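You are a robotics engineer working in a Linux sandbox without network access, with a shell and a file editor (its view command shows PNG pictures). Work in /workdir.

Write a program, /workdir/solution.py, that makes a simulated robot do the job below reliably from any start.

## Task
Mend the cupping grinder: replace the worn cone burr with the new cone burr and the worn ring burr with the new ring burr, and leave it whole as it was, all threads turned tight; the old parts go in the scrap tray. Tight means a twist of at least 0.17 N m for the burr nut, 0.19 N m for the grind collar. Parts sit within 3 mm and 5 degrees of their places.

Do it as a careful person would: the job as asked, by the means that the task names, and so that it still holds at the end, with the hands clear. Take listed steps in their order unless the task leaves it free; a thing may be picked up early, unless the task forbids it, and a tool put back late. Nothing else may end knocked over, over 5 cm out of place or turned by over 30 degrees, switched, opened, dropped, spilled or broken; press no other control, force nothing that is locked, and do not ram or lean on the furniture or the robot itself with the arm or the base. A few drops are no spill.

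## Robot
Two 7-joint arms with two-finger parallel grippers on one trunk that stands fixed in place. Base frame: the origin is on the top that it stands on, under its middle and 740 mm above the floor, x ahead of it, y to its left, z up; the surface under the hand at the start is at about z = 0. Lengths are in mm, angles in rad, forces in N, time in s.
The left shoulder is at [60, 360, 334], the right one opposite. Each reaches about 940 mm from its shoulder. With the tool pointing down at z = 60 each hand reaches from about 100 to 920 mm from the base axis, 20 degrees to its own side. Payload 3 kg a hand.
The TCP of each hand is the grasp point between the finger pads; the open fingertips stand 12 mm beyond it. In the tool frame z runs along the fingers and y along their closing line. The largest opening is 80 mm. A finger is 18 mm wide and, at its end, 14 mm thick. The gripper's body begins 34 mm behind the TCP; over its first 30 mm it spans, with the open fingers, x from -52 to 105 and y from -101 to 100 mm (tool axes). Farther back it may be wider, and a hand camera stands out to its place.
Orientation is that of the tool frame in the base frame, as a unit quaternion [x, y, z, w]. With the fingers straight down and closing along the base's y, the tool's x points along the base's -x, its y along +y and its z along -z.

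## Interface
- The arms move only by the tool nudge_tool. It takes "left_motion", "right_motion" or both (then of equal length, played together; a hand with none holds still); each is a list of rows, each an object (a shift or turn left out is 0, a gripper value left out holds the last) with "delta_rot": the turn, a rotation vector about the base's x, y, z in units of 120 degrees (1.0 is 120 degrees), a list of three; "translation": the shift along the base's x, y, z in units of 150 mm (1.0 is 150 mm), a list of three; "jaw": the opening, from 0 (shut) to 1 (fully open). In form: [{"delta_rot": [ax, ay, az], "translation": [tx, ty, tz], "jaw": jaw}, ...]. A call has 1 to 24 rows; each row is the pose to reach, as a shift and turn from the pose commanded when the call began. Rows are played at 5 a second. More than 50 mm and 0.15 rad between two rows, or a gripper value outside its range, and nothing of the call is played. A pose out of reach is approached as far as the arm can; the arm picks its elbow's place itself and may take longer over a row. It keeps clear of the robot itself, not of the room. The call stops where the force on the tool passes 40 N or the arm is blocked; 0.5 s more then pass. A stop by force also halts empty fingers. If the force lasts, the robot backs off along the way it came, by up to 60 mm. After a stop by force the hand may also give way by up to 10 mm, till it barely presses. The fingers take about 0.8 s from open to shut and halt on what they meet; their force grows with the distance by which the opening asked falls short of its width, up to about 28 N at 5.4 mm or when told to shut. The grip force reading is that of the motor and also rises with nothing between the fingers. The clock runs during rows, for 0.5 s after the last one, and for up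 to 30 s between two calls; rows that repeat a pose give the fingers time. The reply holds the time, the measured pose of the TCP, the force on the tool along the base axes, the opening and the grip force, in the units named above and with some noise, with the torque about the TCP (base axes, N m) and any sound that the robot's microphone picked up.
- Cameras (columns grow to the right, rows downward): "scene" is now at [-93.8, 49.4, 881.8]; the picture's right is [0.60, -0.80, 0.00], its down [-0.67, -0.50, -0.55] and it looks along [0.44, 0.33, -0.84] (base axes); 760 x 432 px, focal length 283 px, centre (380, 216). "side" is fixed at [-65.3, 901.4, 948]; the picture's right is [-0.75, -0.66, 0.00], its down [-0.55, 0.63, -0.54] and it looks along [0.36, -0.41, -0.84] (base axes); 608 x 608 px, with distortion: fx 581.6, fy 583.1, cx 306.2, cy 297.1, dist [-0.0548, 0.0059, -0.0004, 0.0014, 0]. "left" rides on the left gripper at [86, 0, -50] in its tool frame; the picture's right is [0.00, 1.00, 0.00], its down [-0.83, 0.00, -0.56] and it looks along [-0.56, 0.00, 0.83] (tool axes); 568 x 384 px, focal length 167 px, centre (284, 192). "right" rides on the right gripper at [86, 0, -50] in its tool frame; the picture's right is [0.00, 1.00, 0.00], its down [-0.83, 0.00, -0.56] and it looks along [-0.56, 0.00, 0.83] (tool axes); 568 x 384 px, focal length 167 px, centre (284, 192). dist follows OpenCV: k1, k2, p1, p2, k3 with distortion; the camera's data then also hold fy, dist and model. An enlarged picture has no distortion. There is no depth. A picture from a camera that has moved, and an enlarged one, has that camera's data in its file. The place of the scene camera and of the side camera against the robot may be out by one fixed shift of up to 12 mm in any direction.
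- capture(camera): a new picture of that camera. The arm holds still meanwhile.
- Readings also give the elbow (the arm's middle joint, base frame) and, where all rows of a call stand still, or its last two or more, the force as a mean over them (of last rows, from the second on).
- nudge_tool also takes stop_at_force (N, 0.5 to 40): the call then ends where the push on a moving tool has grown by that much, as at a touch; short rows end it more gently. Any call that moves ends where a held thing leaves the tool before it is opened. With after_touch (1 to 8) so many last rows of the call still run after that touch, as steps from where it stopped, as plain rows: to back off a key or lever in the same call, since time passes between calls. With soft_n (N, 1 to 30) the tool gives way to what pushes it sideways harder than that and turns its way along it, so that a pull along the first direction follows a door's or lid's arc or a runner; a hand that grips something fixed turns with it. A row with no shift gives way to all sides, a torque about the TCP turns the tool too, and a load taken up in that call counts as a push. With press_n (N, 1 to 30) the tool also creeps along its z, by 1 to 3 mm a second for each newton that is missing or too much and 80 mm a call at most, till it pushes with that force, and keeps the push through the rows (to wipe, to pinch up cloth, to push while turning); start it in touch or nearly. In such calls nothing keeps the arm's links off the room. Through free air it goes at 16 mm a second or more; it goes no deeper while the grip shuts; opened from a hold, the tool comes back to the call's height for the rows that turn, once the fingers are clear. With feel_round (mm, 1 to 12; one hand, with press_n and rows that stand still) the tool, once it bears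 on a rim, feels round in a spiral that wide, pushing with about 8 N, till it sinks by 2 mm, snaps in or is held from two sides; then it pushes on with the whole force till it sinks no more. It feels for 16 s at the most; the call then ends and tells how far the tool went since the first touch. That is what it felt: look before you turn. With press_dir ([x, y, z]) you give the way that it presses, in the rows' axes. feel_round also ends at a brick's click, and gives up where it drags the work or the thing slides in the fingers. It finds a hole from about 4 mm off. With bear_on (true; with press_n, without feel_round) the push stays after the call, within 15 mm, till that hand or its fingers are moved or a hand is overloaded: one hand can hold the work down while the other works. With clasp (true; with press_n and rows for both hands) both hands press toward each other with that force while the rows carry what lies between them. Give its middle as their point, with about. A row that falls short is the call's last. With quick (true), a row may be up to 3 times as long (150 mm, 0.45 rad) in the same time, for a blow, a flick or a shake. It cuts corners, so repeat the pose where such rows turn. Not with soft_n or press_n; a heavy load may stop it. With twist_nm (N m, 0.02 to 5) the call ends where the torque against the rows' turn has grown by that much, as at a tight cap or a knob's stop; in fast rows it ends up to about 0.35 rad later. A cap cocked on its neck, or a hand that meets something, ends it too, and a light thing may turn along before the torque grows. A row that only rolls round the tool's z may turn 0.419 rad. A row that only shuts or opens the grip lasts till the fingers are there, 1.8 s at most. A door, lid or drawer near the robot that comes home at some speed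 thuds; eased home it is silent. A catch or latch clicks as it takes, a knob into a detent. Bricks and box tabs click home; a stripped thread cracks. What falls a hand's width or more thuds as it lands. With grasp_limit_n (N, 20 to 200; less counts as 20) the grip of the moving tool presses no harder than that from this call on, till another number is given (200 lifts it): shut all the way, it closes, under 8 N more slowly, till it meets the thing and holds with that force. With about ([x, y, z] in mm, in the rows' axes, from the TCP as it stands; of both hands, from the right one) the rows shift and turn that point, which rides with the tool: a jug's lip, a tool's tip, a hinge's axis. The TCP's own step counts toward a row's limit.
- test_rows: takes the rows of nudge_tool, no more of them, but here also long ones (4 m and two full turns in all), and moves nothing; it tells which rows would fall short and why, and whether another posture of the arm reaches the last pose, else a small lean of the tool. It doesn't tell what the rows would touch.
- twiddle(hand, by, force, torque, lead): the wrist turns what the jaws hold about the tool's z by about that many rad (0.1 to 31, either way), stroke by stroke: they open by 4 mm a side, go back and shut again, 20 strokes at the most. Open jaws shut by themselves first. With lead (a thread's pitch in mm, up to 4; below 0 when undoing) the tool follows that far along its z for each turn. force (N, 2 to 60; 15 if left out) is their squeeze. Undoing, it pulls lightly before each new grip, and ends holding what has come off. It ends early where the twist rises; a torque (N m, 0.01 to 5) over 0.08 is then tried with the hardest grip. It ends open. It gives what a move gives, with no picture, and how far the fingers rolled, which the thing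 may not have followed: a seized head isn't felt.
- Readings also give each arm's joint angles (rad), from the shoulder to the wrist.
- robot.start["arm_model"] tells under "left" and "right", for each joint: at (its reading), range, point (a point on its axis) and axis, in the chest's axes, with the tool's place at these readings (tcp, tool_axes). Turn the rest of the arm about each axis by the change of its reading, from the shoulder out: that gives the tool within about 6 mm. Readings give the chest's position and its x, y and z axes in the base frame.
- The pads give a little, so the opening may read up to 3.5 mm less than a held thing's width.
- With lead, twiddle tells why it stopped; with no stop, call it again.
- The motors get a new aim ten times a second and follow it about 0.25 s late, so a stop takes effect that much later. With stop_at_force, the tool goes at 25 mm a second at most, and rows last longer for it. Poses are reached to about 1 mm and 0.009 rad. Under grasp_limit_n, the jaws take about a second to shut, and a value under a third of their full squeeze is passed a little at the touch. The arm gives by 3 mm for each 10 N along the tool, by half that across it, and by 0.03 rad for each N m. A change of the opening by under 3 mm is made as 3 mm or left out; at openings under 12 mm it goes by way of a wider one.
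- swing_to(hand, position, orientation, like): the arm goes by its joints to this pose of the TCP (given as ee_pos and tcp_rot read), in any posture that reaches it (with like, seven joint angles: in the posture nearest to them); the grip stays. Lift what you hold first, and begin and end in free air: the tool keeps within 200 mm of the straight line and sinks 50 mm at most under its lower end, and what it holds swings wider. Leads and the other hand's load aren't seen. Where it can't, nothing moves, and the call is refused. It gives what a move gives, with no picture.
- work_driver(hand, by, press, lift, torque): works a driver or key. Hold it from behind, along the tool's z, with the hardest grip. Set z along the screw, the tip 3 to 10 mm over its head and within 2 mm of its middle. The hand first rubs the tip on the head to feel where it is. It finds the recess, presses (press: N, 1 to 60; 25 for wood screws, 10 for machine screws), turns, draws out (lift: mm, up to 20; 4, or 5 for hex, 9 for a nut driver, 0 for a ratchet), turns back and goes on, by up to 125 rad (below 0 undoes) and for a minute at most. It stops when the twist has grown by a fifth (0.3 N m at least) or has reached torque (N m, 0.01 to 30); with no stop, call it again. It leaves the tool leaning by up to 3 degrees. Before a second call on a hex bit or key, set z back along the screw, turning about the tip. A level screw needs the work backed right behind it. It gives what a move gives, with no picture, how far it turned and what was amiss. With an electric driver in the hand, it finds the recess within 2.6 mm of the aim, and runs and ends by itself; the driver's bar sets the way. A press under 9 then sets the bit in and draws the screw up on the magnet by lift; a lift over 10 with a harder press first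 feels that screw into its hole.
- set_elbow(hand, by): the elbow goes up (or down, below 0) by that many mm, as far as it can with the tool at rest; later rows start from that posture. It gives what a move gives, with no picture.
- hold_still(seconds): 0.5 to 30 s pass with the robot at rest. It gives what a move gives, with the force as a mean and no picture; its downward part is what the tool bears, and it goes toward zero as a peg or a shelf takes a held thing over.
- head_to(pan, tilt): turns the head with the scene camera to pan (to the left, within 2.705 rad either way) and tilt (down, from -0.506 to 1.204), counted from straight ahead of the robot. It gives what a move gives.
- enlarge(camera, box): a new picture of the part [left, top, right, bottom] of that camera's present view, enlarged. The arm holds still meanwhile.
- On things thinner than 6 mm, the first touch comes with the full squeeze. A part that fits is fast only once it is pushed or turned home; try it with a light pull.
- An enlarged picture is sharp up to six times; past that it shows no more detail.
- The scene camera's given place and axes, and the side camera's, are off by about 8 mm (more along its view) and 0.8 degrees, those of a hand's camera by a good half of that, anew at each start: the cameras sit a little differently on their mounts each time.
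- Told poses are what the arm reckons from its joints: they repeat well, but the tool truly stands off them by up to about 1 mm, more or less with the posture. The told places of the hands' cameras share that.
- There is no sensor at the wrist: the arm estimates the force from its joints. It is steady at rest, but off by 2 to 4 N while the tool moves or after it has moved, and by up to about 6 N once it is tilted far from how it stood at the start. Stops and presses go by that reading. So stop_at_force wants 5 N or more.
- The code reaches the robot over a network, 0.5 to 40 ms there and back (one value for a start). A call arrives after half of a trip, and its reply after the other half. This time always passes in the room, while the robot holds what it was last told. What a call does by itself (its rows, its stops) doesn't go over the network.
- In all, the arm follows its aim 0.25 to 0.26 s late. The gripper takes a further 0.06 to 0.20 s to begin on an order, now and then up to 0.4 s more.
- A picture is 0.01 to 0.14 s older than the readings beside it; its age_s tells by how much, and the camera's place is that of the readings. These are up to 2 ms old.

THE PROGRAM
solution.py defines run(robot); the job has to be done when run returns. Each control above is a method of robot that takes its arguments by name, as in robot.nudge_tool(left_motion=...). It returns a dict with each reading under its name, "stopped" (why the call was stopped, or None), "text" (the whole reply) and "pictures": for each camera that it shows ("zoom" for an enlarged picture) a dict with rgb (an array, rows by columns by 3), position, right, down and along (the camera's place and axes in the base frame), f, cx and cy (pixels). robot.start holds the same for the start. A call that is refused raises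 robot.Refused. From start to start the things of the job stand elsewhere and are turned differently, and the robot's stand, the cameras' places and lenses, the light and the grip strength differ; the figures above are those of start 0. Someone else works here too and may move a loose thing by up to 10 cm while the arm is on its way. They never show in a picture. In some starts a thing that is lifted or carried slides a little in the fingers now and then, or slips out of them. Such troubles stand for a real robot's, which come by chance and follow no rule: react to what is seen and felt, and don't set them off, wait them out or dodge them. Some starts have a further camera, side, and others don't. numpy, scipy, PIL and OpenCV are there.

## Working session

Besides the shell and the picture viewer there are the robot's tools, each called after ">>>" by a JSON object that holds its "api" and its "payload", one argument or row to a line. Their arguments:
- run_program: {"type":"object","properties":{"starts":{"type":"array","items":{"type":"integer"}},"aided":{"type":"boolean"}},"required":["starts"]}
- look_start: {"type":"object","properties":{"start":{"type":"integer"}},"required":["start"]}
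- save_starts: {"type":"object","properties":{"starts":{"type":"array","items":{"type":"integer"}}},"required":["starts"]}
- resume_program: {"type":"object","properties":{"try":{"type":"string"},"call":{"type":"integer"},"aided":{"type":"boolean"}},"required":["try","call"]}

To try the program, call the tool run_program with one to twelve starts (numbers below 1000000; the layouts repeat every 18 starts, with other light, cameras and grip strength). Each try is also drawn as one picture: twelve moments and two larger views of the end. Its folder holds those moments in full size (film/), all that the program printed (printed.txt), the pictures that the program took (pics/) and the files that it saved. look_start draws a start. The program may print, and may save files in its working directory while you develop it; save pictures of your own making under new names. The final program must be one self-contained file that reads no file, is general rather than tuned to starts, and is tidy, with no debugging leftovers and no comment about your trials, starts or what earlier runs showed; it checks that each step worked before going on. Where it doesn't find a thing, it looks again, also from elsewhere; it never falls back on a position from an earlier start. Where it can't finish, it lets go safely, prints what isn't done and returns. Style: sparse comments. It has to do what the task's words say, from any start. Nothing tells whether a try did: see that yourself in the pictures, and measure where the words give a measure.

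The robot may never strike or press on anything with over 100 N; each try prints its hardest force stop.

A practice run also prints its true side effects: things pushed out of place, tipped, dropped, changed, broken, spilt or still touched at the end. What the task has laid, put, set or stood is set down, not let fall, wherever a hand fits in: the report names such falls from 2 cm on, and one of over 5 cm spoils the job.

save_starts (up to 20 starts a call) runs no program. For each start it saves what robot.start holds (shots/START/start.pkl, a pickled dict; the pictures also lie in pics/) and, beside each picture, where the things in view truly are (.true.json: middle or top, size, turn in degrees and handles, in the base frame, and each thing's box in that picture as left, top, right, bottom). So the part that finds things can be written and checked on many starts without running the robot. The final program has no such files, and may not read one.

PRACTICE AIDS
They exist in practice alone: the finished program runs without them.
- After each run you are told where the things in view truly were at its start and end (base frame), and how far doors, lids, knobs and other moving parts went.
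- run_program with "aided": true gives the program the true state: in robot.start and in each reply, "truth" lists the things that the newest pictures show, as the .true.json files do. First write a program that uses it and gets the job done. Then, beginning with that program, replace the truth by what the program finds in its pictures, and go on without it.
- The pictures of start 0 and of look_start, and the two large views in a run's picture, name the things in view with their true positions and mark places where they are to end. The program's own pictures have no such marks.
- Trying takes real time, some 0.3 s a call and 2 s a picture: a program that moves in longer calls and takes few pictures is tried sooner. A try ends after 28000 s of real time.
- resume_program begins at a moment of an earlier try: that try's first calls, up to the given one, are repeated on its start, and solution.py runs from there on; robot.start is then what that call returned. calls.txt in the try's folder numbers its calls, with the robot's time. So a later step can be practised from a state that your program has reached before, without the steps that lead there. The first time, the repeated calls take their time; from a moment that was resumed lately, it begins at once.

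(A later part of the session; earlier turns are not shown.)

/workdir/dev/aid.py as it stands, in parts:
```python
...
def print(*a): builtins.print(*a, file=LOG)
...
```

>>> {"api": "run_program", "payload": {
  "starts": [810000,810001,810002,810003,810004,810005,810006,810007,810008,810009,810010,810011],
  "aided": false
}}

```text
start 810000: the program ran to its end; ended at 811 s after 536 calls; force stops 0; side effects: none; picture: runs/052_start810000/film.png
truly, at the start (base frame, mm): new cone burr middle [181.0, 697.0, 11.0], turned -49.0 degrees; new ring burr middle [368.0, 564.0, 11.0], turned 19.0 degrees; bean hopper middle [356.0, 400.0, 196.0], turned -90.0 degrees; hopper lid middle [356.0, 400.0, 245.0], turned -90.0 degrees; grind collar middle [356.0, 400.0, 144.0], turned -90.0 degrees; scrap tray top [320.0, 207.0, 4.0], turned -73.0 degrees
truly, at the end (base frame, mm): new cone burr middle [356.0, 400.0, 140.0], turned -34.0 degrees; new ring burr middle [356.0, 401.0, 140.0], turned 90.0 degrees; bean hopper middle [356.0, 400.0, 196.0], turned -180.0 degrees; hopper lid middle [356.0, 400.0, 245.0], turned -60.0 degrees; grind collar middle [356.0, 400.0, 144.0], turned 144.0 degrees; worn cone burr middle [329.0, 179.0, 15.0], turned -60.0 degrees; worn ring burr middle [309.0, 225.0, 15.0], turned 75.0 degrees; scrap tray top [320.0, 207.0, 4.0], turned -73.0 degrees

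start 810001: the program ran to its end; ended at 757 s after 489 calls; force stops 0; side effects: none; picture: runs/052_start810001/film.png
truly, at the start (base frame, mm): new cone burr middle [297.0, 242.0, 11.0], turned 117.0 degrees; new ring burr middle [221.0, 179.0, 11.0], turned -25.0 degrees; bean hopper middle [306.0, 50.0, 196.0], turned -90.0 degrees; hopper lid middle [306.0, 50.0, 245.0], turned -90.0 degrees; grind collar middle [306.0, 50.0, 144.0], turned -90.0 degrees; scrap tray top [237.0, -217.0, 4.0], turned -59.0 degrees
truly, at the end (base frame, mm): new cone burr middle [306.0, 50.0, 140.0], turned 27.0 degrees; new ring burr middle [307.0, 50.0, 140.0], turned -90.0 degrees; bean hopper middle [307.0, 50.0, 196.0], turned -76.0 degrees; hopper lid middle [306.0, 51.0, 245.0], turned -82.0 degrees; grind collar middle [306.0, 50.0, 144.0], turned 158.0 degrees; worn cone burr middle [254.0, -242.0, 15.0], turned 90.0 degrees; worn ring burr middle [232.0, -198.0, 15.0], turned 135.0 degrees; scrap tray top [237.0, -217.0, 4.0], turned -59.0 degrees

start 810002: the program ran to its end; ended at 785 s after 519 calls; force stops 0; side effects: none; picture: runs/052_start810002/film.png
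truly, at the start (base frame, mm): new cone burr middle [221.0, 166.0, 11.0], turned 61.0 degrees; new ring burr middle [195.0, 332.0, 11.0], turned 26.0 degrees; bean hopper middle [306.0, 50.0, 196.0], turned -90.0 degrees; hopper lid middle [306.0, 50.0, 245.0], turned -90.0 degrees; grind collar middle [306.0, 50.0, 144.0], turned -90.0 degrees; scrap tray top [295.0, -187.0, 4.0], turned -93.0 degrees; grinder leaflet middle [496.0, -48.0, 133.0], turned -94.0 degrees
truly, at the end (base frame, mm): new cone burr middle [306.0, 50.0, 140.0], turned -75.0 degrees; new ring burr middle [306.0, 50.0, 140.0], turned -91.0 degrees; bean hopper middle [306.0, 50.0, 196.0], turned -89.0 degrees; hopper lid middle [307.0, 51.0, 245.0], turned -79.0 degrees; grind collar middle [306.0, 50.0, 144.0], turned -43.0 degrees; worn cone burr middle [298.0, -157.0, 15.0], turned -120.0 degrees; worn ring burr middle [288.0, -211.0, 15.0], turned 105.0 degrees; scrap tray top [295.0, -187.0, 4.0], turned -93.0 degrees

start 810003: the program ran to its end; ended at 735 s after 484 calls; force stops 0; side effects: none; picture: runs/052_start810003/film.png
truly, at the start (base frame, mm): new cone burr middle [124.0, 158.0, 11.0], turned -179.0 degrees; new ring burr middle [264.0, 196.0, 11.0], turned -73.0 degrees; bean hopper middle [306.0, 50.0, 196.0], turned -90.0 degrees; hopper lid middle [306.0, 50.0, 245.0], turned -90.0 degrees; grind collar middle [306.0, 50.0, 144.0], turned -90.0 degrees; scrap tray top [292.0, -187.0, 4.0], turned -109.0 degrees; grinder leaflet middle [484.0, 137.0, 133.0], turned -85.0 degrees
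truly, at the end (base frame, mm): new cone burr middle [306.0, 50.0, 140.0], turned 30.0 degrees; new ring burr middle [305.0, 50.0, 140.0], turned -90.0 degrees; bean hopper middle [306.0, 50.0, 196.0], turned -90.0 degrees; hopper lid middle [306.0, 51.0, 245.0], turned -105.0 degrees; grind collar middle [306.0, 50.0, 144.0], turned -8.0 degrees; worn cone burr middle [303.0, -159.0, 15.0], turned -135.0 degrees; worn ring burr middle [279.0, -208.0, 15.0], turned 105.0 degrees; scrap tray top [292.0, -187.0, 4.0], turned -109.0 degrees

start 810004: the program ran to its end; ended at 723 s after 482 calls; force stops 0; side effects: none; picture: runs/052_start810004/film.png
truly, at the start (base frame, mm): new cone burr middle [454.0, 126.0, 11.0], turned -130.0 degrees; new ring burr middle [311.0, 246.0, 11.0], turned 123.0 degrees; bean hopper middle [356.0, 100.0, 196.0], turned -90.0 degrees; hopper lid middle [356.0, 100.0, 245.0], turned -90.0 degrees; grind collar middle [356.0, 100.0, 144.0], turned -90.0 degrees; scrap tray top [342.0, -199.0, 4.0], turned -114.0 degrees; grinder leaflet middle [622.0, 138.0, 133.0], turned -97.0 degrees
truly, at the end (base frame, mm): new cone burr middle [356.0, 100.0, 140.0], turned -145.0 degrees; new ring burr middle [356.0, 100.0, 140.0], turned 90.0 degrees; bean hopper middle [356.0, 100.0, 196.0], turned -87.0 degrees; hopper lid middle [356.0, 100.0, 245.0], turned -90.0 degrees; grind collar middle [356.0, 100.0, 144.0], turned 27.0 degrees; worn cone burr middle [331.0, -228.0, 15.0], turned 120.0 degrees; worn ring burr middle [352.0, -179.0, 15.0], turned -105.0 degrees; scrap tray top [342.0, -199.0, 4.0], turned -114.0 degrees

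start 810005: the program ran to its end; ended at 818 s after 533 calls; force stops 0; side effects: none; picture: runs/052_start810005/film.png
truly, at the start (base frame, mm): new cone burr middle [280.0, 305.0, 11.0], turned -77.0 degrees; new ring burr middle [167.0, 455.0, 11.0], turned -27.0 degrees; bean hopper middle [356.0, 100.0, 196.0], turned -90.0 degrees; hopper lid middle [356.0, 100.0, 245.0], turned -90.0 degrees; grind collar middle [356.0, 100.0, 144.0], turned -90.0 degrees; scrap tray top [392.0, -239.0, 4.0], turned -64.0 degrees; grinder leaflet middle [598.0, 169.0, 133.0], turned -87.0 degrees
truly, at the end (base frame, mm): new cone burr middle [356.0, 100.0, 140.0], turned -167.0 degrees; new ring burr middle [356.0, 100.0, 140.0], turned 91.0 degrees; bean hopper middle [357.0, 100.0, 196.0], turned -14.0 degrees; hopper lid middle [356.0, 100.0, 245.0], turned -120.0 degrees; grind collar middle [356.0, 100.0, 144.0], turned 76.0 degrees; worn cone burr middle [406.0, -266.0, 15.0], turned -180.0 degrees; worn ring burr middle [388.0, -218.0, 15.0], turned -45.0 degrees; scrap tray top [392.0, -239.0, 4.0], turned -64.0 degrees

start 810006: the program ran to its end; ended at 753 s after 499 calls; force stops 0; side effects: none; picture: runs/052_start810006/film.png
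truly, at the start (base frame, mm): new cone burr middle [250.0, 151.0, 11.0], turned -173.0 degrees; new ring burr middle [405.0, 105.0, 11.0], turned -103.0 degrees; bean hopper middle [356.0, 0.0, 196.0], turned -90.0 degrees; hopper lid middle [356.0, 0.0, 245.0], turned -90.0 degrees; grind collar middle [356.0, 0.0, 144.0], turned -90.0 degrees; scrap tray top [219.0, -202.0, 4.0], turned -69.0 degrees; grinder leaflet middle [586.0, 26.0, 133.0], turned -97.0 degrees
truly, at the end (base frame, mm): new cone burr middle [356.0, 0.0, 140.0], turned -39.0 degrees; new ring burr middle [355.0, 0.0, 140.0], turned -90.0 degrees; bean hopper middle [356.0, 0.0, 196.0], turned -77.0 degrees; hopper lid middle [356.0, 1.0, 245.0], turned -105.0 degrees; grind collar middle [356.0, 0.0, 144.0], turned 32.0 degrees; worn cone burr middle [228.0, -231.0, 15.0], turned -150.0 degrees; worn ring burr middle [209.0, -177.0, 15.0], turned 165.0 degrees; scrap tray top [219.0, -202.0, 4.0], turned -69.0 degrees

start 810007: the program ran to its end; ended at 771 s after 500 calls; force stops 0; side effects: none; picture: runs/052_start810007/film.png
truly, at the start (base frame, mm): new cone burr middle [353.0, 357.0, 11.0], turned -109.0 degrees; new ring burr middle [371.0, 287.0, 11.0], turned 148.0 degrees; bean hopper middle [356.0, 100.0, 196.0], turned -90.0 degrees; hopper lid middle [356.0, 100.0, 245.0], turned -90.0 degrees; grind collar middle [356.0, 100.0, 144.0], turned -90.0 degrees; scrap tray top [219.0, -216.0, 4.0], turned -93.0 degrees
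truly, at the end (base frame, mm): new cone burr middle [356.0, 100.0, 140.0], turned 26.0 degrees; new ring burr middle [356.0, 100.0, 140.0], turned 90.0 degrees; bean hopper middle [356.0, 100.0, 196.0], turned -106.0 degrees; hopper lid middle [356.0, 100.0, 245.0], turned -105.0 degrees; grind collar middle [356.0, 100.0, 144.0], turned 30.0 degrees; worn cone burr middle [217.0, -244.0, 15.0], turned -105.0 degrees; worn ring burr middle [229.0, -196.0, 15.0], turned -60.0 degrees; scrap tray top [219.0, -216.0, 4.0], turned -93.0 degrees

start 810008: the program ran to its end; ended at 749 s after 500 calls; force stops 0; side effects: none; picture: runs/052_start810008/film.png
truly, at the start (base frame, mm): new cone burr middle [303.0, 245.0, 11.0], turned 163.0 degrees; new ring burr middle [204.0, 256.0, 11.0], turned 71.0 degrees; bean hopper middle [306.0, 50.0, 196.0], turned -90.0 degrees; hopper lid middle [306.0, 50.0, 245.0], turned -90.0 degrees; grind collar middle [306.0, 50.0, 144.0], turned -90.0 degrees; scrap tray top [191.0, -250.0, 4.0], turned -124.0 degrees; grinder leaflet middle [508.0, -74.0, 133.0], turned -81.0 degrees
truly, at the end (base frame, mm): new cone burr middle [306.0, 50.0, 140.0], turned 87.0 degrees; new ring burr middle [306.0, 50.0, 140.0], turned 90.0 degrees; bean hopper middle [306.0, 50.0, 196.0], turned -90.0 degrees; hopper lid middle [305.0, 50.0, 245.0], turned -90.0 degrees; grind collar middle [306.0, 50.0, 144.0], turned 47.0 degrees; worn cone burr middle [174.0, -275.0, 15.0], turned 166.0 degrees; worn ring burr middle [202.0, -233.0, 15.0], turned -135.0 degrees; scrap tray top [191.0, -250.0, 4.0], turned -124.0 degrees

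start 810009: the program ran to its end; ended at 900 s after 565 calls; force stops 0; side effects: none; picture: runs/052_start810009/film.png
truly, at the start (base frame, mm): new cone burr middle [235.0, 125.0, 11.0], turned -164.0 degrees; new ring burr middle [402.0, 293.0, 11.0], turned -27.0 degrees; bean hopper middle [356.0, 0.0, 196.0], turned -90.0 degrees; hopper lid middle [356.0, 0.0, 245.0], turned -90.0 degrees; grind collar middle [356.0, 0.0, 144.0], turned -90.0 degrees; scrap tray top [284.0, -196.0, 4.0], turned -91.0 degrees; grinder leaflet middle [579.0, -66.0, 133.0], turned -85.0 degrees
truly, at the end (base frame, mm): new cone burr middle [356.0, 0.0, 140.0], turned 76.0 degrees; new ring burr middle [357.0, 0.0, 140.0], turned -91.0 degrees; bean hopper middle [357.0, 0.0, 196.0], turned -120.0 degrees; hopper lid middle [356.0, 0.0, 245.0], turned 105.0 degrees; grind collar middle [356.0, 0.0, 144.0], turned -147.0 degrees; worn cone burr middle [282.0, -228.0, 15.0], turned -135.0 degrees; worn ring burr middle [274.0, -177.0, 15.0], turned -150.0 degrees; scrap tray top [284.0, -196.0, 4.0], turned -91.0 degrees

start 810010: the program ran to its end; ended at 790 s after 503 calls; force stops 0; side effects: none; picture: runs/052_start810010/film.png
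truly, at the start (base frame, mm): new cone burr middle [365.0, 124.0, 11.0], turned -67.0 degrees; new ring burr middle [230.0, 135.0, 11.0], turned -27.0 degrees; bean hopper middle [356.0, 0.0, 196.0], turned -90.0 degrees; hopper lid middle [356.0, 0.0, 245.0], turned -90.0 degrees; grind collar middle [356.0, 0.0, 144.0], turned -90.0 degrees; scrap tray top [330.0, -184.0, 4.0], turned -67.0 degrees; grinder leaflet middle [579.0, 53.0, 133.0], turned -79.0 degrees
truly, at the end (base frame, mm): new ring burr middle [356.0, 0.0, 140.0], turned 90.0 degrees; bean hopper middle [356.0, -1.0, 196.0], turned 107.0 degrees; hopper lid middle [356.0, -1.0, 245.0], turned 105.0 degrees; grind collar middle [356.0, 0.0, 144.0], turned -178.0 degrees; worn cone burr middle [318.0, -157.0, 15.0], turned 165.0 degrees; worn ring burr middle [342.0, -204.0, 15.0], turned -120.0 degrees; scrap tray top [330.0, -184.0, 4.0], turned -67.0 degrees

start 810011: the program ran to its end; ended at 876 s after 565 calls; force stops 0; side effects: none; picture: runs/052_start810011/film.png
truly, at the start (base frame, mm): new cone burr middle [313.0, 520.0, 11.0], turned 172.0 degrees; new ring burr middle [97.0, 481.0, 11.0], turned -171.0 degrees; bean hopper middle [356.0, 200.0, 196.0], turned -90.0 degrees; hopper lid middle [356.0, 200.0, 245.0], turned -90.0 degrees; grind collar middle [356.0, 200.0, 144.0], turned -90.0 degrees; scrap tray top [414.0, -77.0, 4.0], turned -92.0 degrees; grinder leaflet middle [600.0, 121.0, 133.0], turned -92.0 degrees
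truly, at the end (base frame, mm): new cone burr middle [356.0, 200.0, 140.0], turned -52.0 degrees; new ring burr middle [356.0, 200.0, 140.0], turned -90.0 degrees; bean hopper middle [356.0, 200.0, 196.0], turned 20.0 degrees; hopper lid middle [356.0, 201.0, 245.0], turned -136.0 degrees; grind collar middle [356.0, 200.0, 144.0], turned -55.0 degrees; worn cone burr middle [415.0, -107.0, 15.0], turned -150.0 degrees; worn ring burr middle [411.0, -57.0, 15.0], turned -153.0 degrees; scrap tray top [414.0, -77.0, 4.0], turned -92.0 degrees
```

```bash
cd /workdir; md5sum solution.py; wc -l solution.py; ls runs | tail -15
```

```text
866093cb872ce7bae2870ab0d76191b1  solution.py
1680 solution.py
051_start620009
051_start620010
051_start620011
052_start810000
052_start810001
052_start810002
052_start810003
052_start810004
052_start810005
052_start810006
052_start810007
052_start810008
052_start810009
052_start810010
052_start810011
```

```bash
cd /workdir; ls runs/052_start810010 runs/052_start810010/film; for s in 810009 810010 810011; do echo == $s; cat runs/052_start$s/printed.txt | tail -20; wc -l runs/052_start$s/calls.txt; done
```

```text
runs/052_start810010:
calls.txt
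film
film.png
pics
printed.txt
solution.py

runs/052_start810010/film:
00_0s.png
01_31s.png
02_56s.png
03_90s.png
04_131s.png
05_196s.png
06_245s.png
07_338s.png
08_473s.png
09_616s.png
10_688s.png
11_790s.png
== 810009
563 runs/052_start810009/calls.txt
== 810010
502 runs/052_start810010/calls.txt
== 810011
561 runs/052_start810011/calls.txt
```

View /workdir/runs/052_start810010/film.png

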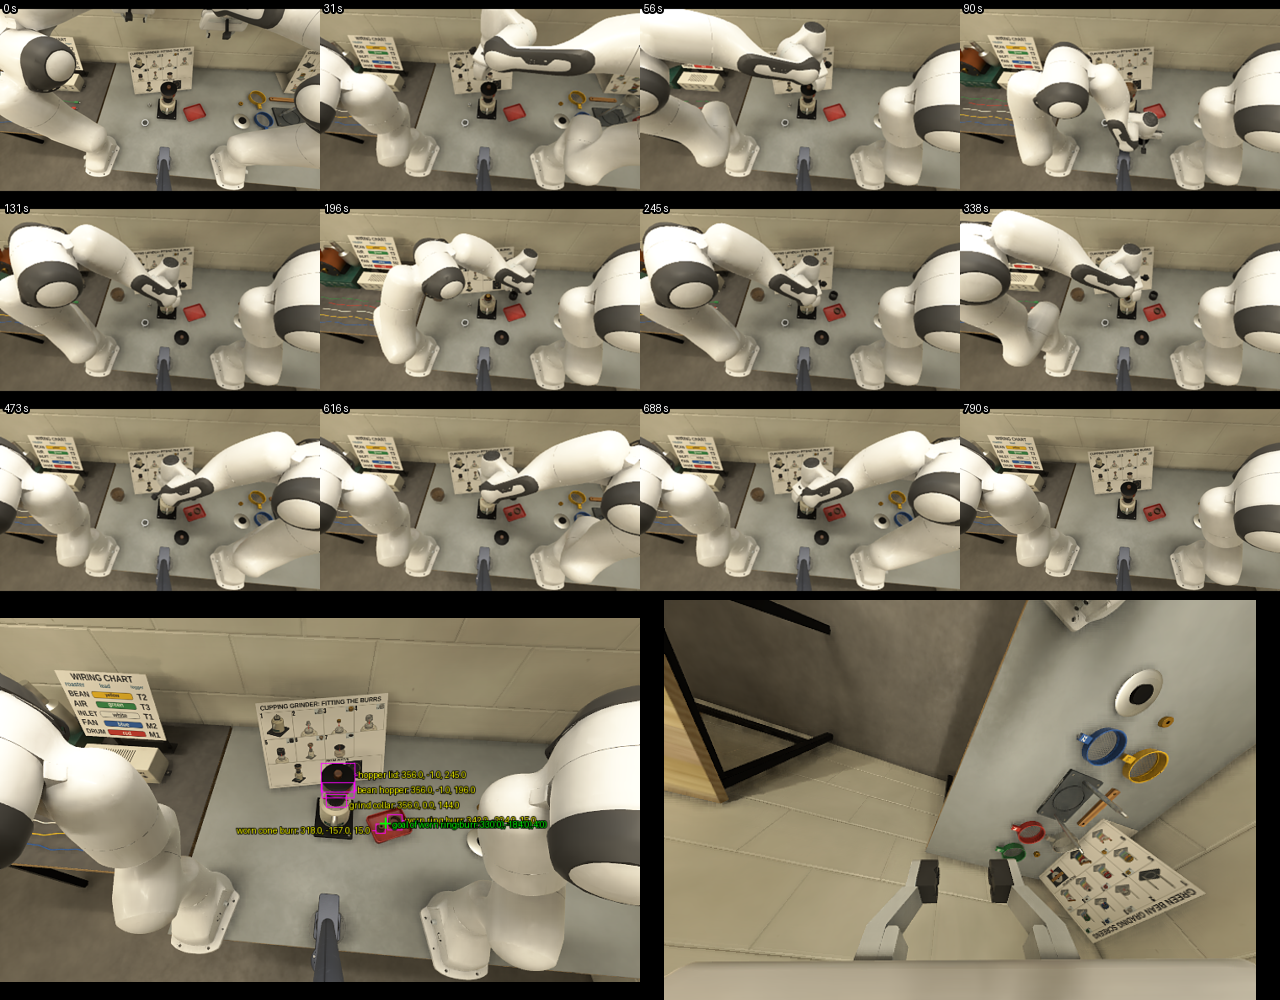

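```bash
cd /workdir; ls runs/052_start810010/pics | grep png | wc -l; ls runs/052_start810010/pics | grep png | tr '\n' ' '; grep -n -i "twiddle" runs/052_start810010/calls.txt | cut -c1-220
```

```text
90
000_left.png 000_right.png 000_scene.png 000_side.png 008_scene.png 009_zoom.png 013_zoom.png 015_zoom.png 018_zoom.png 020_zoom.png 023_zoom.png 025_zoom.png 033_zoom.png 036_zoom.png 039_zoom.png 041_zoom.png 044_zoom.png 046_zoom.png 049_zoom.png 050_zoom.png 051_zoom.png 052_zoom.png 055_zoom.png 057_zoom.png 058_zoom.png 060_zoom.png 067_zoom.png 071_zoom.png 078_zoom.png 082_zoom.png 089_zoom.png 093_zoom.png 100_zoom.png 104_zoom.png 139_zoom.png 143_zoom.png 149_zoom.png 153_zoom.png 155_zoom.png 162_zoom.png 165_zoom.png 166_zoom.png 173_zoom.png 174_zoom.png 176_zoom.png 244_zoom.png 247_zoom.png 249_zoom.png 259_zoom.png 262_zoom.png 268_zoom.png 272_zoom.png 278_zoom.png 281_zoom.png 282_zoom.png 284_zoom.png 287_zoom.png 293_zoom.png 294_zoom.png 296_zoom.png 299_zoom.png 305_zoom.png 309_zoom.png 314_zoom.png 323_zoom.png 329_zoom.png 332_zoom.png 422_zoom.png 426_zoom.png 428_zoom.png 430_zoom.png 432_zoom.png 433_zoom.png 435_zoom.png 437_zoom.png 443_zoom.png 446_zoom.png 452_zoom.png 455_zoom.png 461_zoom.png 464_zoom.png 515_zoom.png 517_zoom.png 523_zoom.png 525_zoom.png 530_zoom.png 534_zoom.png 541_zoom.png 547_zoom.png 552_zoom.png 
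```

```bash
cd /workdir; python3 - <<'E'
from PIL import Image, ImageDraw
n=[268,284,287,293,296,299,305,309,323,329,332,422,426,428,443,446]
W=320
im=Image.new('RGB',(W*4,W*4))
for i,k in enumerate(n):
    p=Image.open(f'runs/052_start810010/pics/{k:03d}_zoom.png').convert('RGB')
    p.thumbnail((W,W))
    ImageDraw.Draw(p).text((4,4),str(k),fill=(255,255,0))
    im.paste(p,((i%4)*W,(i//4)*W))
im.save('/tmp/sheet_810010.png')
E
```

```text
(no output)
```

View /tmp/sheet_810010.png

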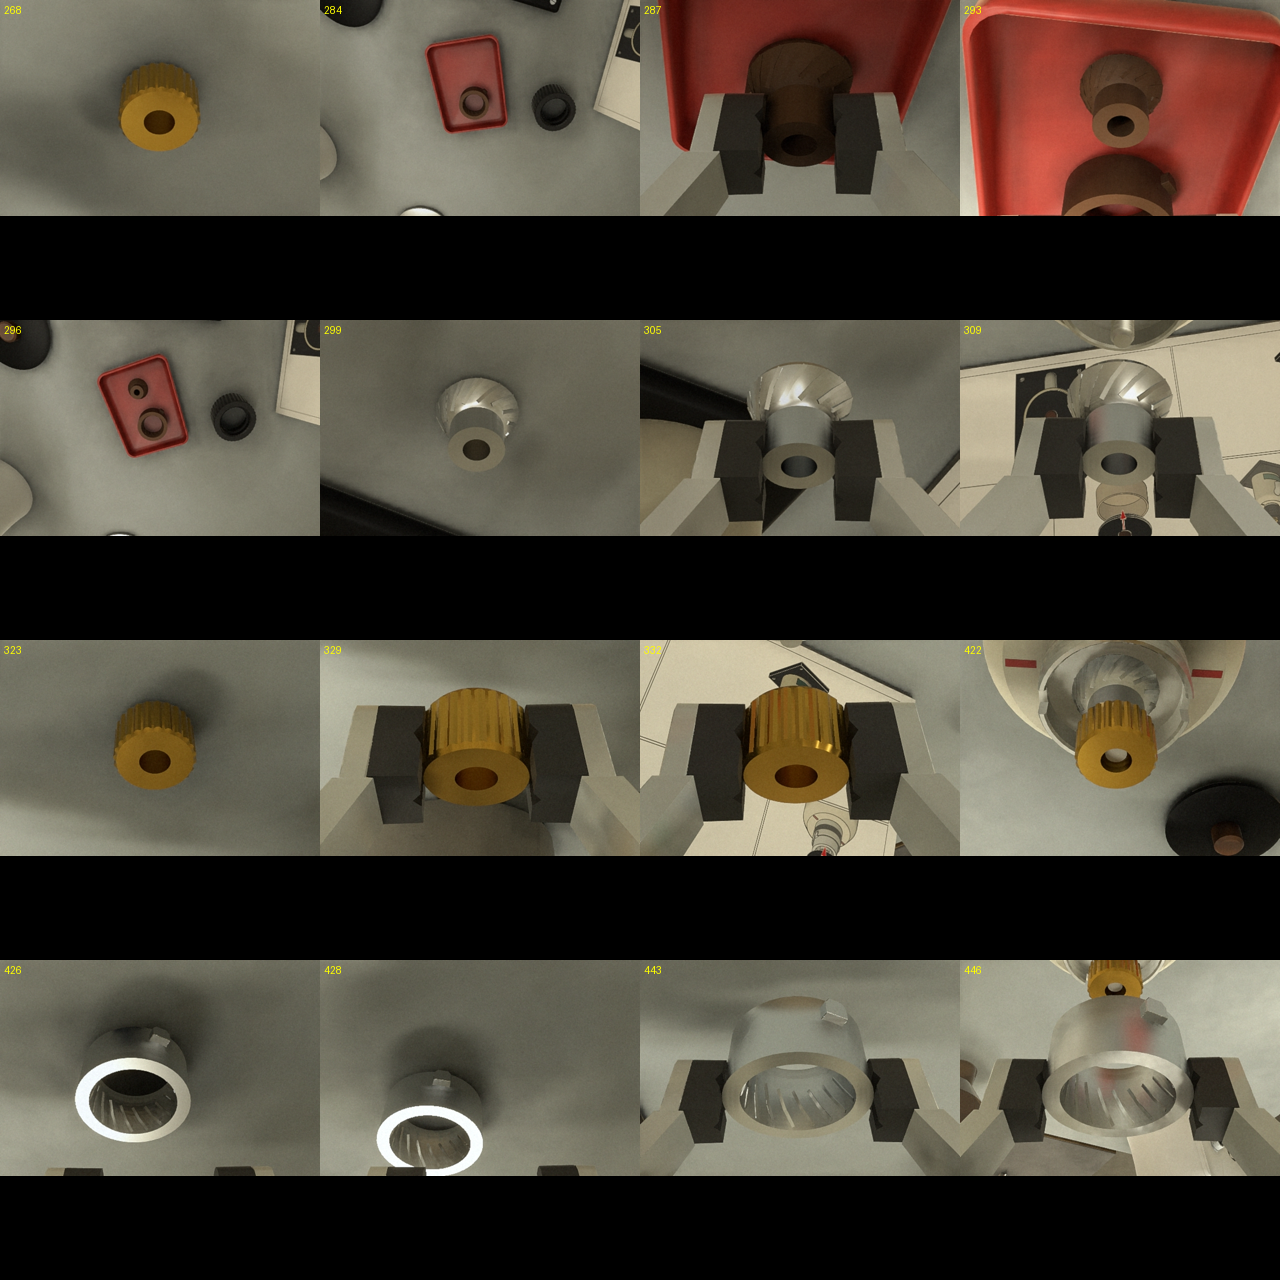

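```bash
cd /workdir; head -5 runs/052_start810009/calls.txt | cut -c1-260; for d in runs/052_start*; do echo $d $(wc -l < $d/calls.txt) $(ls $d/pics | grep -c png) $(tail -1 $d/calls.txt | cut -c1-80) thud:$(grep -ci thud $d/calls.txt) left:$(grep -ci "left the\|slip\|leaves" $d/calls.txt); done
```

```text
1 1.1 s swing_to
2 3.7 s swing_to
3 6.9 s swing_to
4 7.9 s swing_to
5 10.3 s swing_to
runs/052_start810000 531 101 531 811.4 s swing_to thud:0 left:0
runs/052_start810001 485 81 485 757.0 s swing_to thud:0 left:0
runs/052_start810002 511 90 511 784.7 s swing_to thud:0 left:0
runs/052_start810003 478 83 478 735.1 s swing_to thud:0 left:0
runs/052_start810004 482 85 482 723.2 s swing_to thud:0 left:0
runs/052_start810005 532 92 532 818.1 s swing_to thud:0 left:0
runs/052_start810006 497 89 497 753.0 s swing_to thud:0 left:0
runs/052_start810007 497 91 497 771.1 s swing_to thud:0 left:0
runs/052_start810008 498 94 498 749.4 s swing_to thud:0 left:0
runs/052_start810009 563 103 563 899.7 s swing_to thud:0 left:0
runs/052_start810010 502 90 502 789.8 s swing_to thud:0 left:0
runs/052_start810011 561 99 561 876.5 s swing_to thud:0 left:0
```

>>> {"api": "run_program", "payload": {
  "starts": [810012,810013,810014,810015,810016,810017]
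}}

```text
start 810012: the program ran to its end; ended at 721 s after 484 calls; force stops 0; side effects: none; picture: runs/053_start810012/film.png
truly, at the start (base frame, mm): new cone burr middle [414.0, 215.0, 11.0], turned -90.0 degrees; new ring burr middle [186.0, 196.0, 11.0], turned -91.0 degrees; bean hopper middle [356.0, 0.0, 196.0], turned -90.0 degrees; hopper lid middle [356.0, 0.0, 245.0], turned -90.0 degrees; grind collar middle [356.0, 0.0, 144.0], turned -90.0 degrees; scrap tray top [284.0, -248.0, 4.0], turned -128.0 degrees; grinder leaflet middle [567.0, -87.0, 133.0], turned -97.0 degrees
truly, at the end (base frame, mm): new cone burr middle [356.0, 0.0, 140.0], turned -91.0 degrees; new ring burr middle [356.0, 0.0, 140.0], turned -90.0 degrees; bean hopper middle [357.0, 0.0, 196.0], turned -105.0 degrees; hopper lid middle [357.0, 0.0, 245.0], turned -105.0 degrees; grind collar middle [356.0, 0.0, 144.0], turned 2.0 degrees; worn cone burr middle [266.0, -273.0, 15.0], turned -75.0 degrees; worn ring burr middle [300.0, -236.0, 15.0], turned 30.0 degrees; scrap tray top [284.0, -248.0, 4.0], turned -128.0 degrees

start 810013: the program ran to its end; ended at 893 s after 565 calls; force stops 0; side effects: none; picture: runs/053_start810013/film.png
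truly, at the start (base frame, mm): new cone burr middle [304.0, 398.0, 11.0], turned 86.0 degrees; new ring burr middle [72.0, 114.0, 11.0], turned -14.0 degrees; bean hopper middle [256.0, 50.0, 196.0], turned -90.0 degrees; hopper lid middle [256.0, 50.0, 245.0], turned -90.0 degrees; grind collar middle [256.0, 50.0, 144.0], turned -90.0 degrees; scrap tray top [136.0, -220.0, 4.0], turned -63.0 degrees; grinder leaflet middle [444.0, 40.0, 133.0], turned -87.0 degrees
truly, at the end (base frame, mm): new cone burr middle [256.0, 50.0, 140.0], turned 158.0 degrees; new ring burr middle [257.0, 50.0, 140.0], turned -90.0 degrees; bean hopper middle [256.0, 50.0, 196.0], turned 120.0 degrees; hopper lid middle [255.0, 49.0, 245.0], turned -169.0 degrees; grind collar middle [256.0, 50.0, 144.0], turned 99.0 degrees; worn cone burr middle [148.0, -250.0, 15.0], turned 105.0 degrees; worn ring burr middle [133.0, -202.0, 15.0], turned -75.0 degrees; scrap tray top [136.0, -220.0, 4.0], turned -63.0 degrees

start 810014: the program ran to its end; ended at 801 s after 506 calls; force stops 0; side effects: none; picture: runs/053_start810014/film.png
truly, at the start (base frame, mm): new cone burr middle [319.0, 269.0, 11.0], turned -146.0 degrees; new ring burr middle [256.0, 200.0, 11.0], turned 100.0 degrees; bean hopper middle [356.0, 50.0, 196.0], turned -90.0 degrees; hopper lid middle [356.0, 50.0, 245.0], turned -90.0 degrees; grind collar middle [356.0, 50.0, 144.0], turned -90.0 degrees; scrap tray top [356.0, -227.0, 4.0], turned -53.0 degrees; grinder leaflet middle [584.0, -42.0, 133.0], turned -93.0 degrees
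truly, at the end (base frame, mm): new cone burr middle [356.0, 50.0, 140.0], turned 77.0 degrees; new ring burr middle [355.0, 50.0, 140.0], turned 90.0 degrees; bean hopper middle [356.0, 50.0, 196.0], turned 90.0 degrees; hopper lid middle [355.0, 50.0, 245.0], turned 60.0 degrees; grind collar middle [356.0, 50.0, 144.0], turned -55.0 degrees; worn cone burr middle [373.0, -251.0, 15.0], turned -150.0 degrees; worn ring burr middle [343.0, -213.0, 15.0], turned -165.0 degrees; scrap tray top [356.0, -227.0, 4.0], turned -53.0 degrees

start 810015: the program ran to its end; ended at 805 s after 522 calls; force stops 0; side effects: none; picture: runs/053_start810015/film.png
truly, at the start (base frame, mm): new cone burr middle [238.0, 259.0, 11.0], turned 115.0 degrees; new ring burr middle [215.0, 436.0, 11.0], turned 36.0 degrees; bean hopper middle [356.0, 100.0, 196.0], turned -90.0 degrees; hopper lid middle [356.0, 100.0, 245.0], turned -90.0 degrees; grind collar middle [356.0, 100.0, 144.0], turned -90.0 degrees; scrap tray top [288.0, -199.0, 4.0], turned -98.0 degrees; grinder leaflet middle [587.0, -20.0, 133.0], turned -94.0 degrees
truly, at the end (base frame, mm): new cone burr middle [356.0, 100.0, 140.0], turned 41.0 degrees; new ring burr middle [356.0, 100.0, 140.0], turned 90.0 degrees; bean hopper middle [356.0, 99.0, 196.0], turned -59.0 degrees; hopper lid middle [356.0, 100.0, 245.0], turned -150.0 degrees; grind collar middle [356.0, 100.0, 144.0], turned -7.0 degrees; worn cone burr middle [293.0, -170.0, 15.0], turned 165.0 degrees; worn ring burr middle [283.0, -224.0, 15.0], turned 150.0 degrees; scrap tray top [288.0, -199.0, 4.0], turned -98.0 degrees

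start 810016: the program ran to its end; ended at 915 s after 573 calls; force stops 0; side effects: none; picture: runs/053_start810016/film.png
truly, at the start (base frame, mm): new cone burr middle [49.0, 661.0, 11.0], turned -1.0 degrees; new ring burr middle [374.0, 550.0, 11.0], turned -20.0 degrees; bean hopper middle [306.0, 350.0, 196.0], turned -90.0 degrees; hopper lid middle [306.0, 350.0, 245.0], turned -90.0 degrees; grind collar middle [306.0, 350.0, 144.0], turned -90.0 degrees; scrap tray top [249.0, 144.0, 4.0], turned -101.0 degrees; grinder leaflet middle [512.0, 256.0, 133.0], turned -99.0 degrees
truly, at the end (base frame, mm): new cone burr middle [306.0, 351.0, 140.0], turned -166.0 degrees; new ring burr middle [306.0, 350.0, 140.0], turned 90.0 degrees; bean hopper middle [305.0, 350.0, 196.0], turned -61.0 degrees; hopper lid middle [306.0, 350.0, 245.0], turned -60.0 degrees; grind collar middle [306.0, 350.0, 144.0], turned -36.0 degrees; worn cone burr middle [244.0, 115.0, 15.0], turned 30.0 degrees; worn ring burr middle [243.0, 165.0, 15.0], turned -120.0 degrees; scrap tray top [249.0, 144.0, 4.0], turned -101.0 degrees

start 810017: the program ran to its end; ended at 733 s after 504 calls; force stops 0; side effects: none; picture: runs/053_start810017/film.png
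truly, at the start (base frame, mm): new cone burr middle [96.0, 157.0, 11.0], turned 14.0 degrees; new ring burr middle [251.0, 315.0, 11.0], turned -56.0 degrees; bean hopper middle [306.0, 150.0, 196.0], turned -90.0 degrees; hopper lid middle [306.0, 150.0, 245.0], turned -90.0 degrees; grind collar middle [306.0, 150.0, 144.0], turned -90.0 degrees; scrap tray top [247.0, -153.0, 4.0], turned -111.0 degrees; grinder leaflet middle [534.0, 79.0, 133.0], turned -106.0 degrees
truly, at the end (base frame, mm): new ring burr middle [306.0, 150.0, 140.0], turned -90.0 degrees; bean hopper middle [306.0, 150.0, 196.0], turned -60.0 degrees; hopper lid middle [305.0, 151.0, 245.0], turned -115.0 degrees; grind collar middle [306.0, 150.0, 144.0], turned 52.0 degrees; worn cone burr middle [258.0, -126.0, 15.0], turned 75.0 degrees; worn ring burr middle [237.0, -173.0, 15.0], turned 90.0 degrees; scrap tray top [247.0, -153.0, 4.0], turned -111.0 degrees
```

```bash
cd /workdir; for d in runs/053_start*; do echo $d $(wc -c < $d/printed.txt); done; python3 - <<'E'
from PIL import Image, ImageDraw
import glob,os
for r in ['052_start810009','052_start810011','053_start810013','053_start810016','053_start810017','052_start810000','052_start810005']:
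    fs=sorted(glob.glob(f'runs/{r}/pics/*_zoom.png'))
    fs=[f for f in fs if int(os.path.basename(f)[:3])>=40]
    W,H=180,122; C=10
    R=(len(fs)+C-1)//C
    im=Image.new('RGB',(W*C,H*R))
    for i,f in enumerate(fs):
        p=Image.open(f).convert('RGB'); p.thumbnail((W,H))
        ImageDraw.Draw(p).text((3,3),os.path.basename(f)[:3],fill=(255,255,0))
        im.paste(p,((i%C)*W,(i//C)*H))
    im.save(f'/tmp/sheet_{r}.png'); print(r,len(fs))
E
```

```text
runs/053_start810012 0
runs/053_start810013 0
runs/053_start810014 0
runs/053_start810015 0
runs/053_start810016 0
runs/053_start810017 0
052_start810009 89
052_start810011 84
053_start810013 83
053_start810016 85
053_start810017 72
052_start810000 87
052_start810005 77
```

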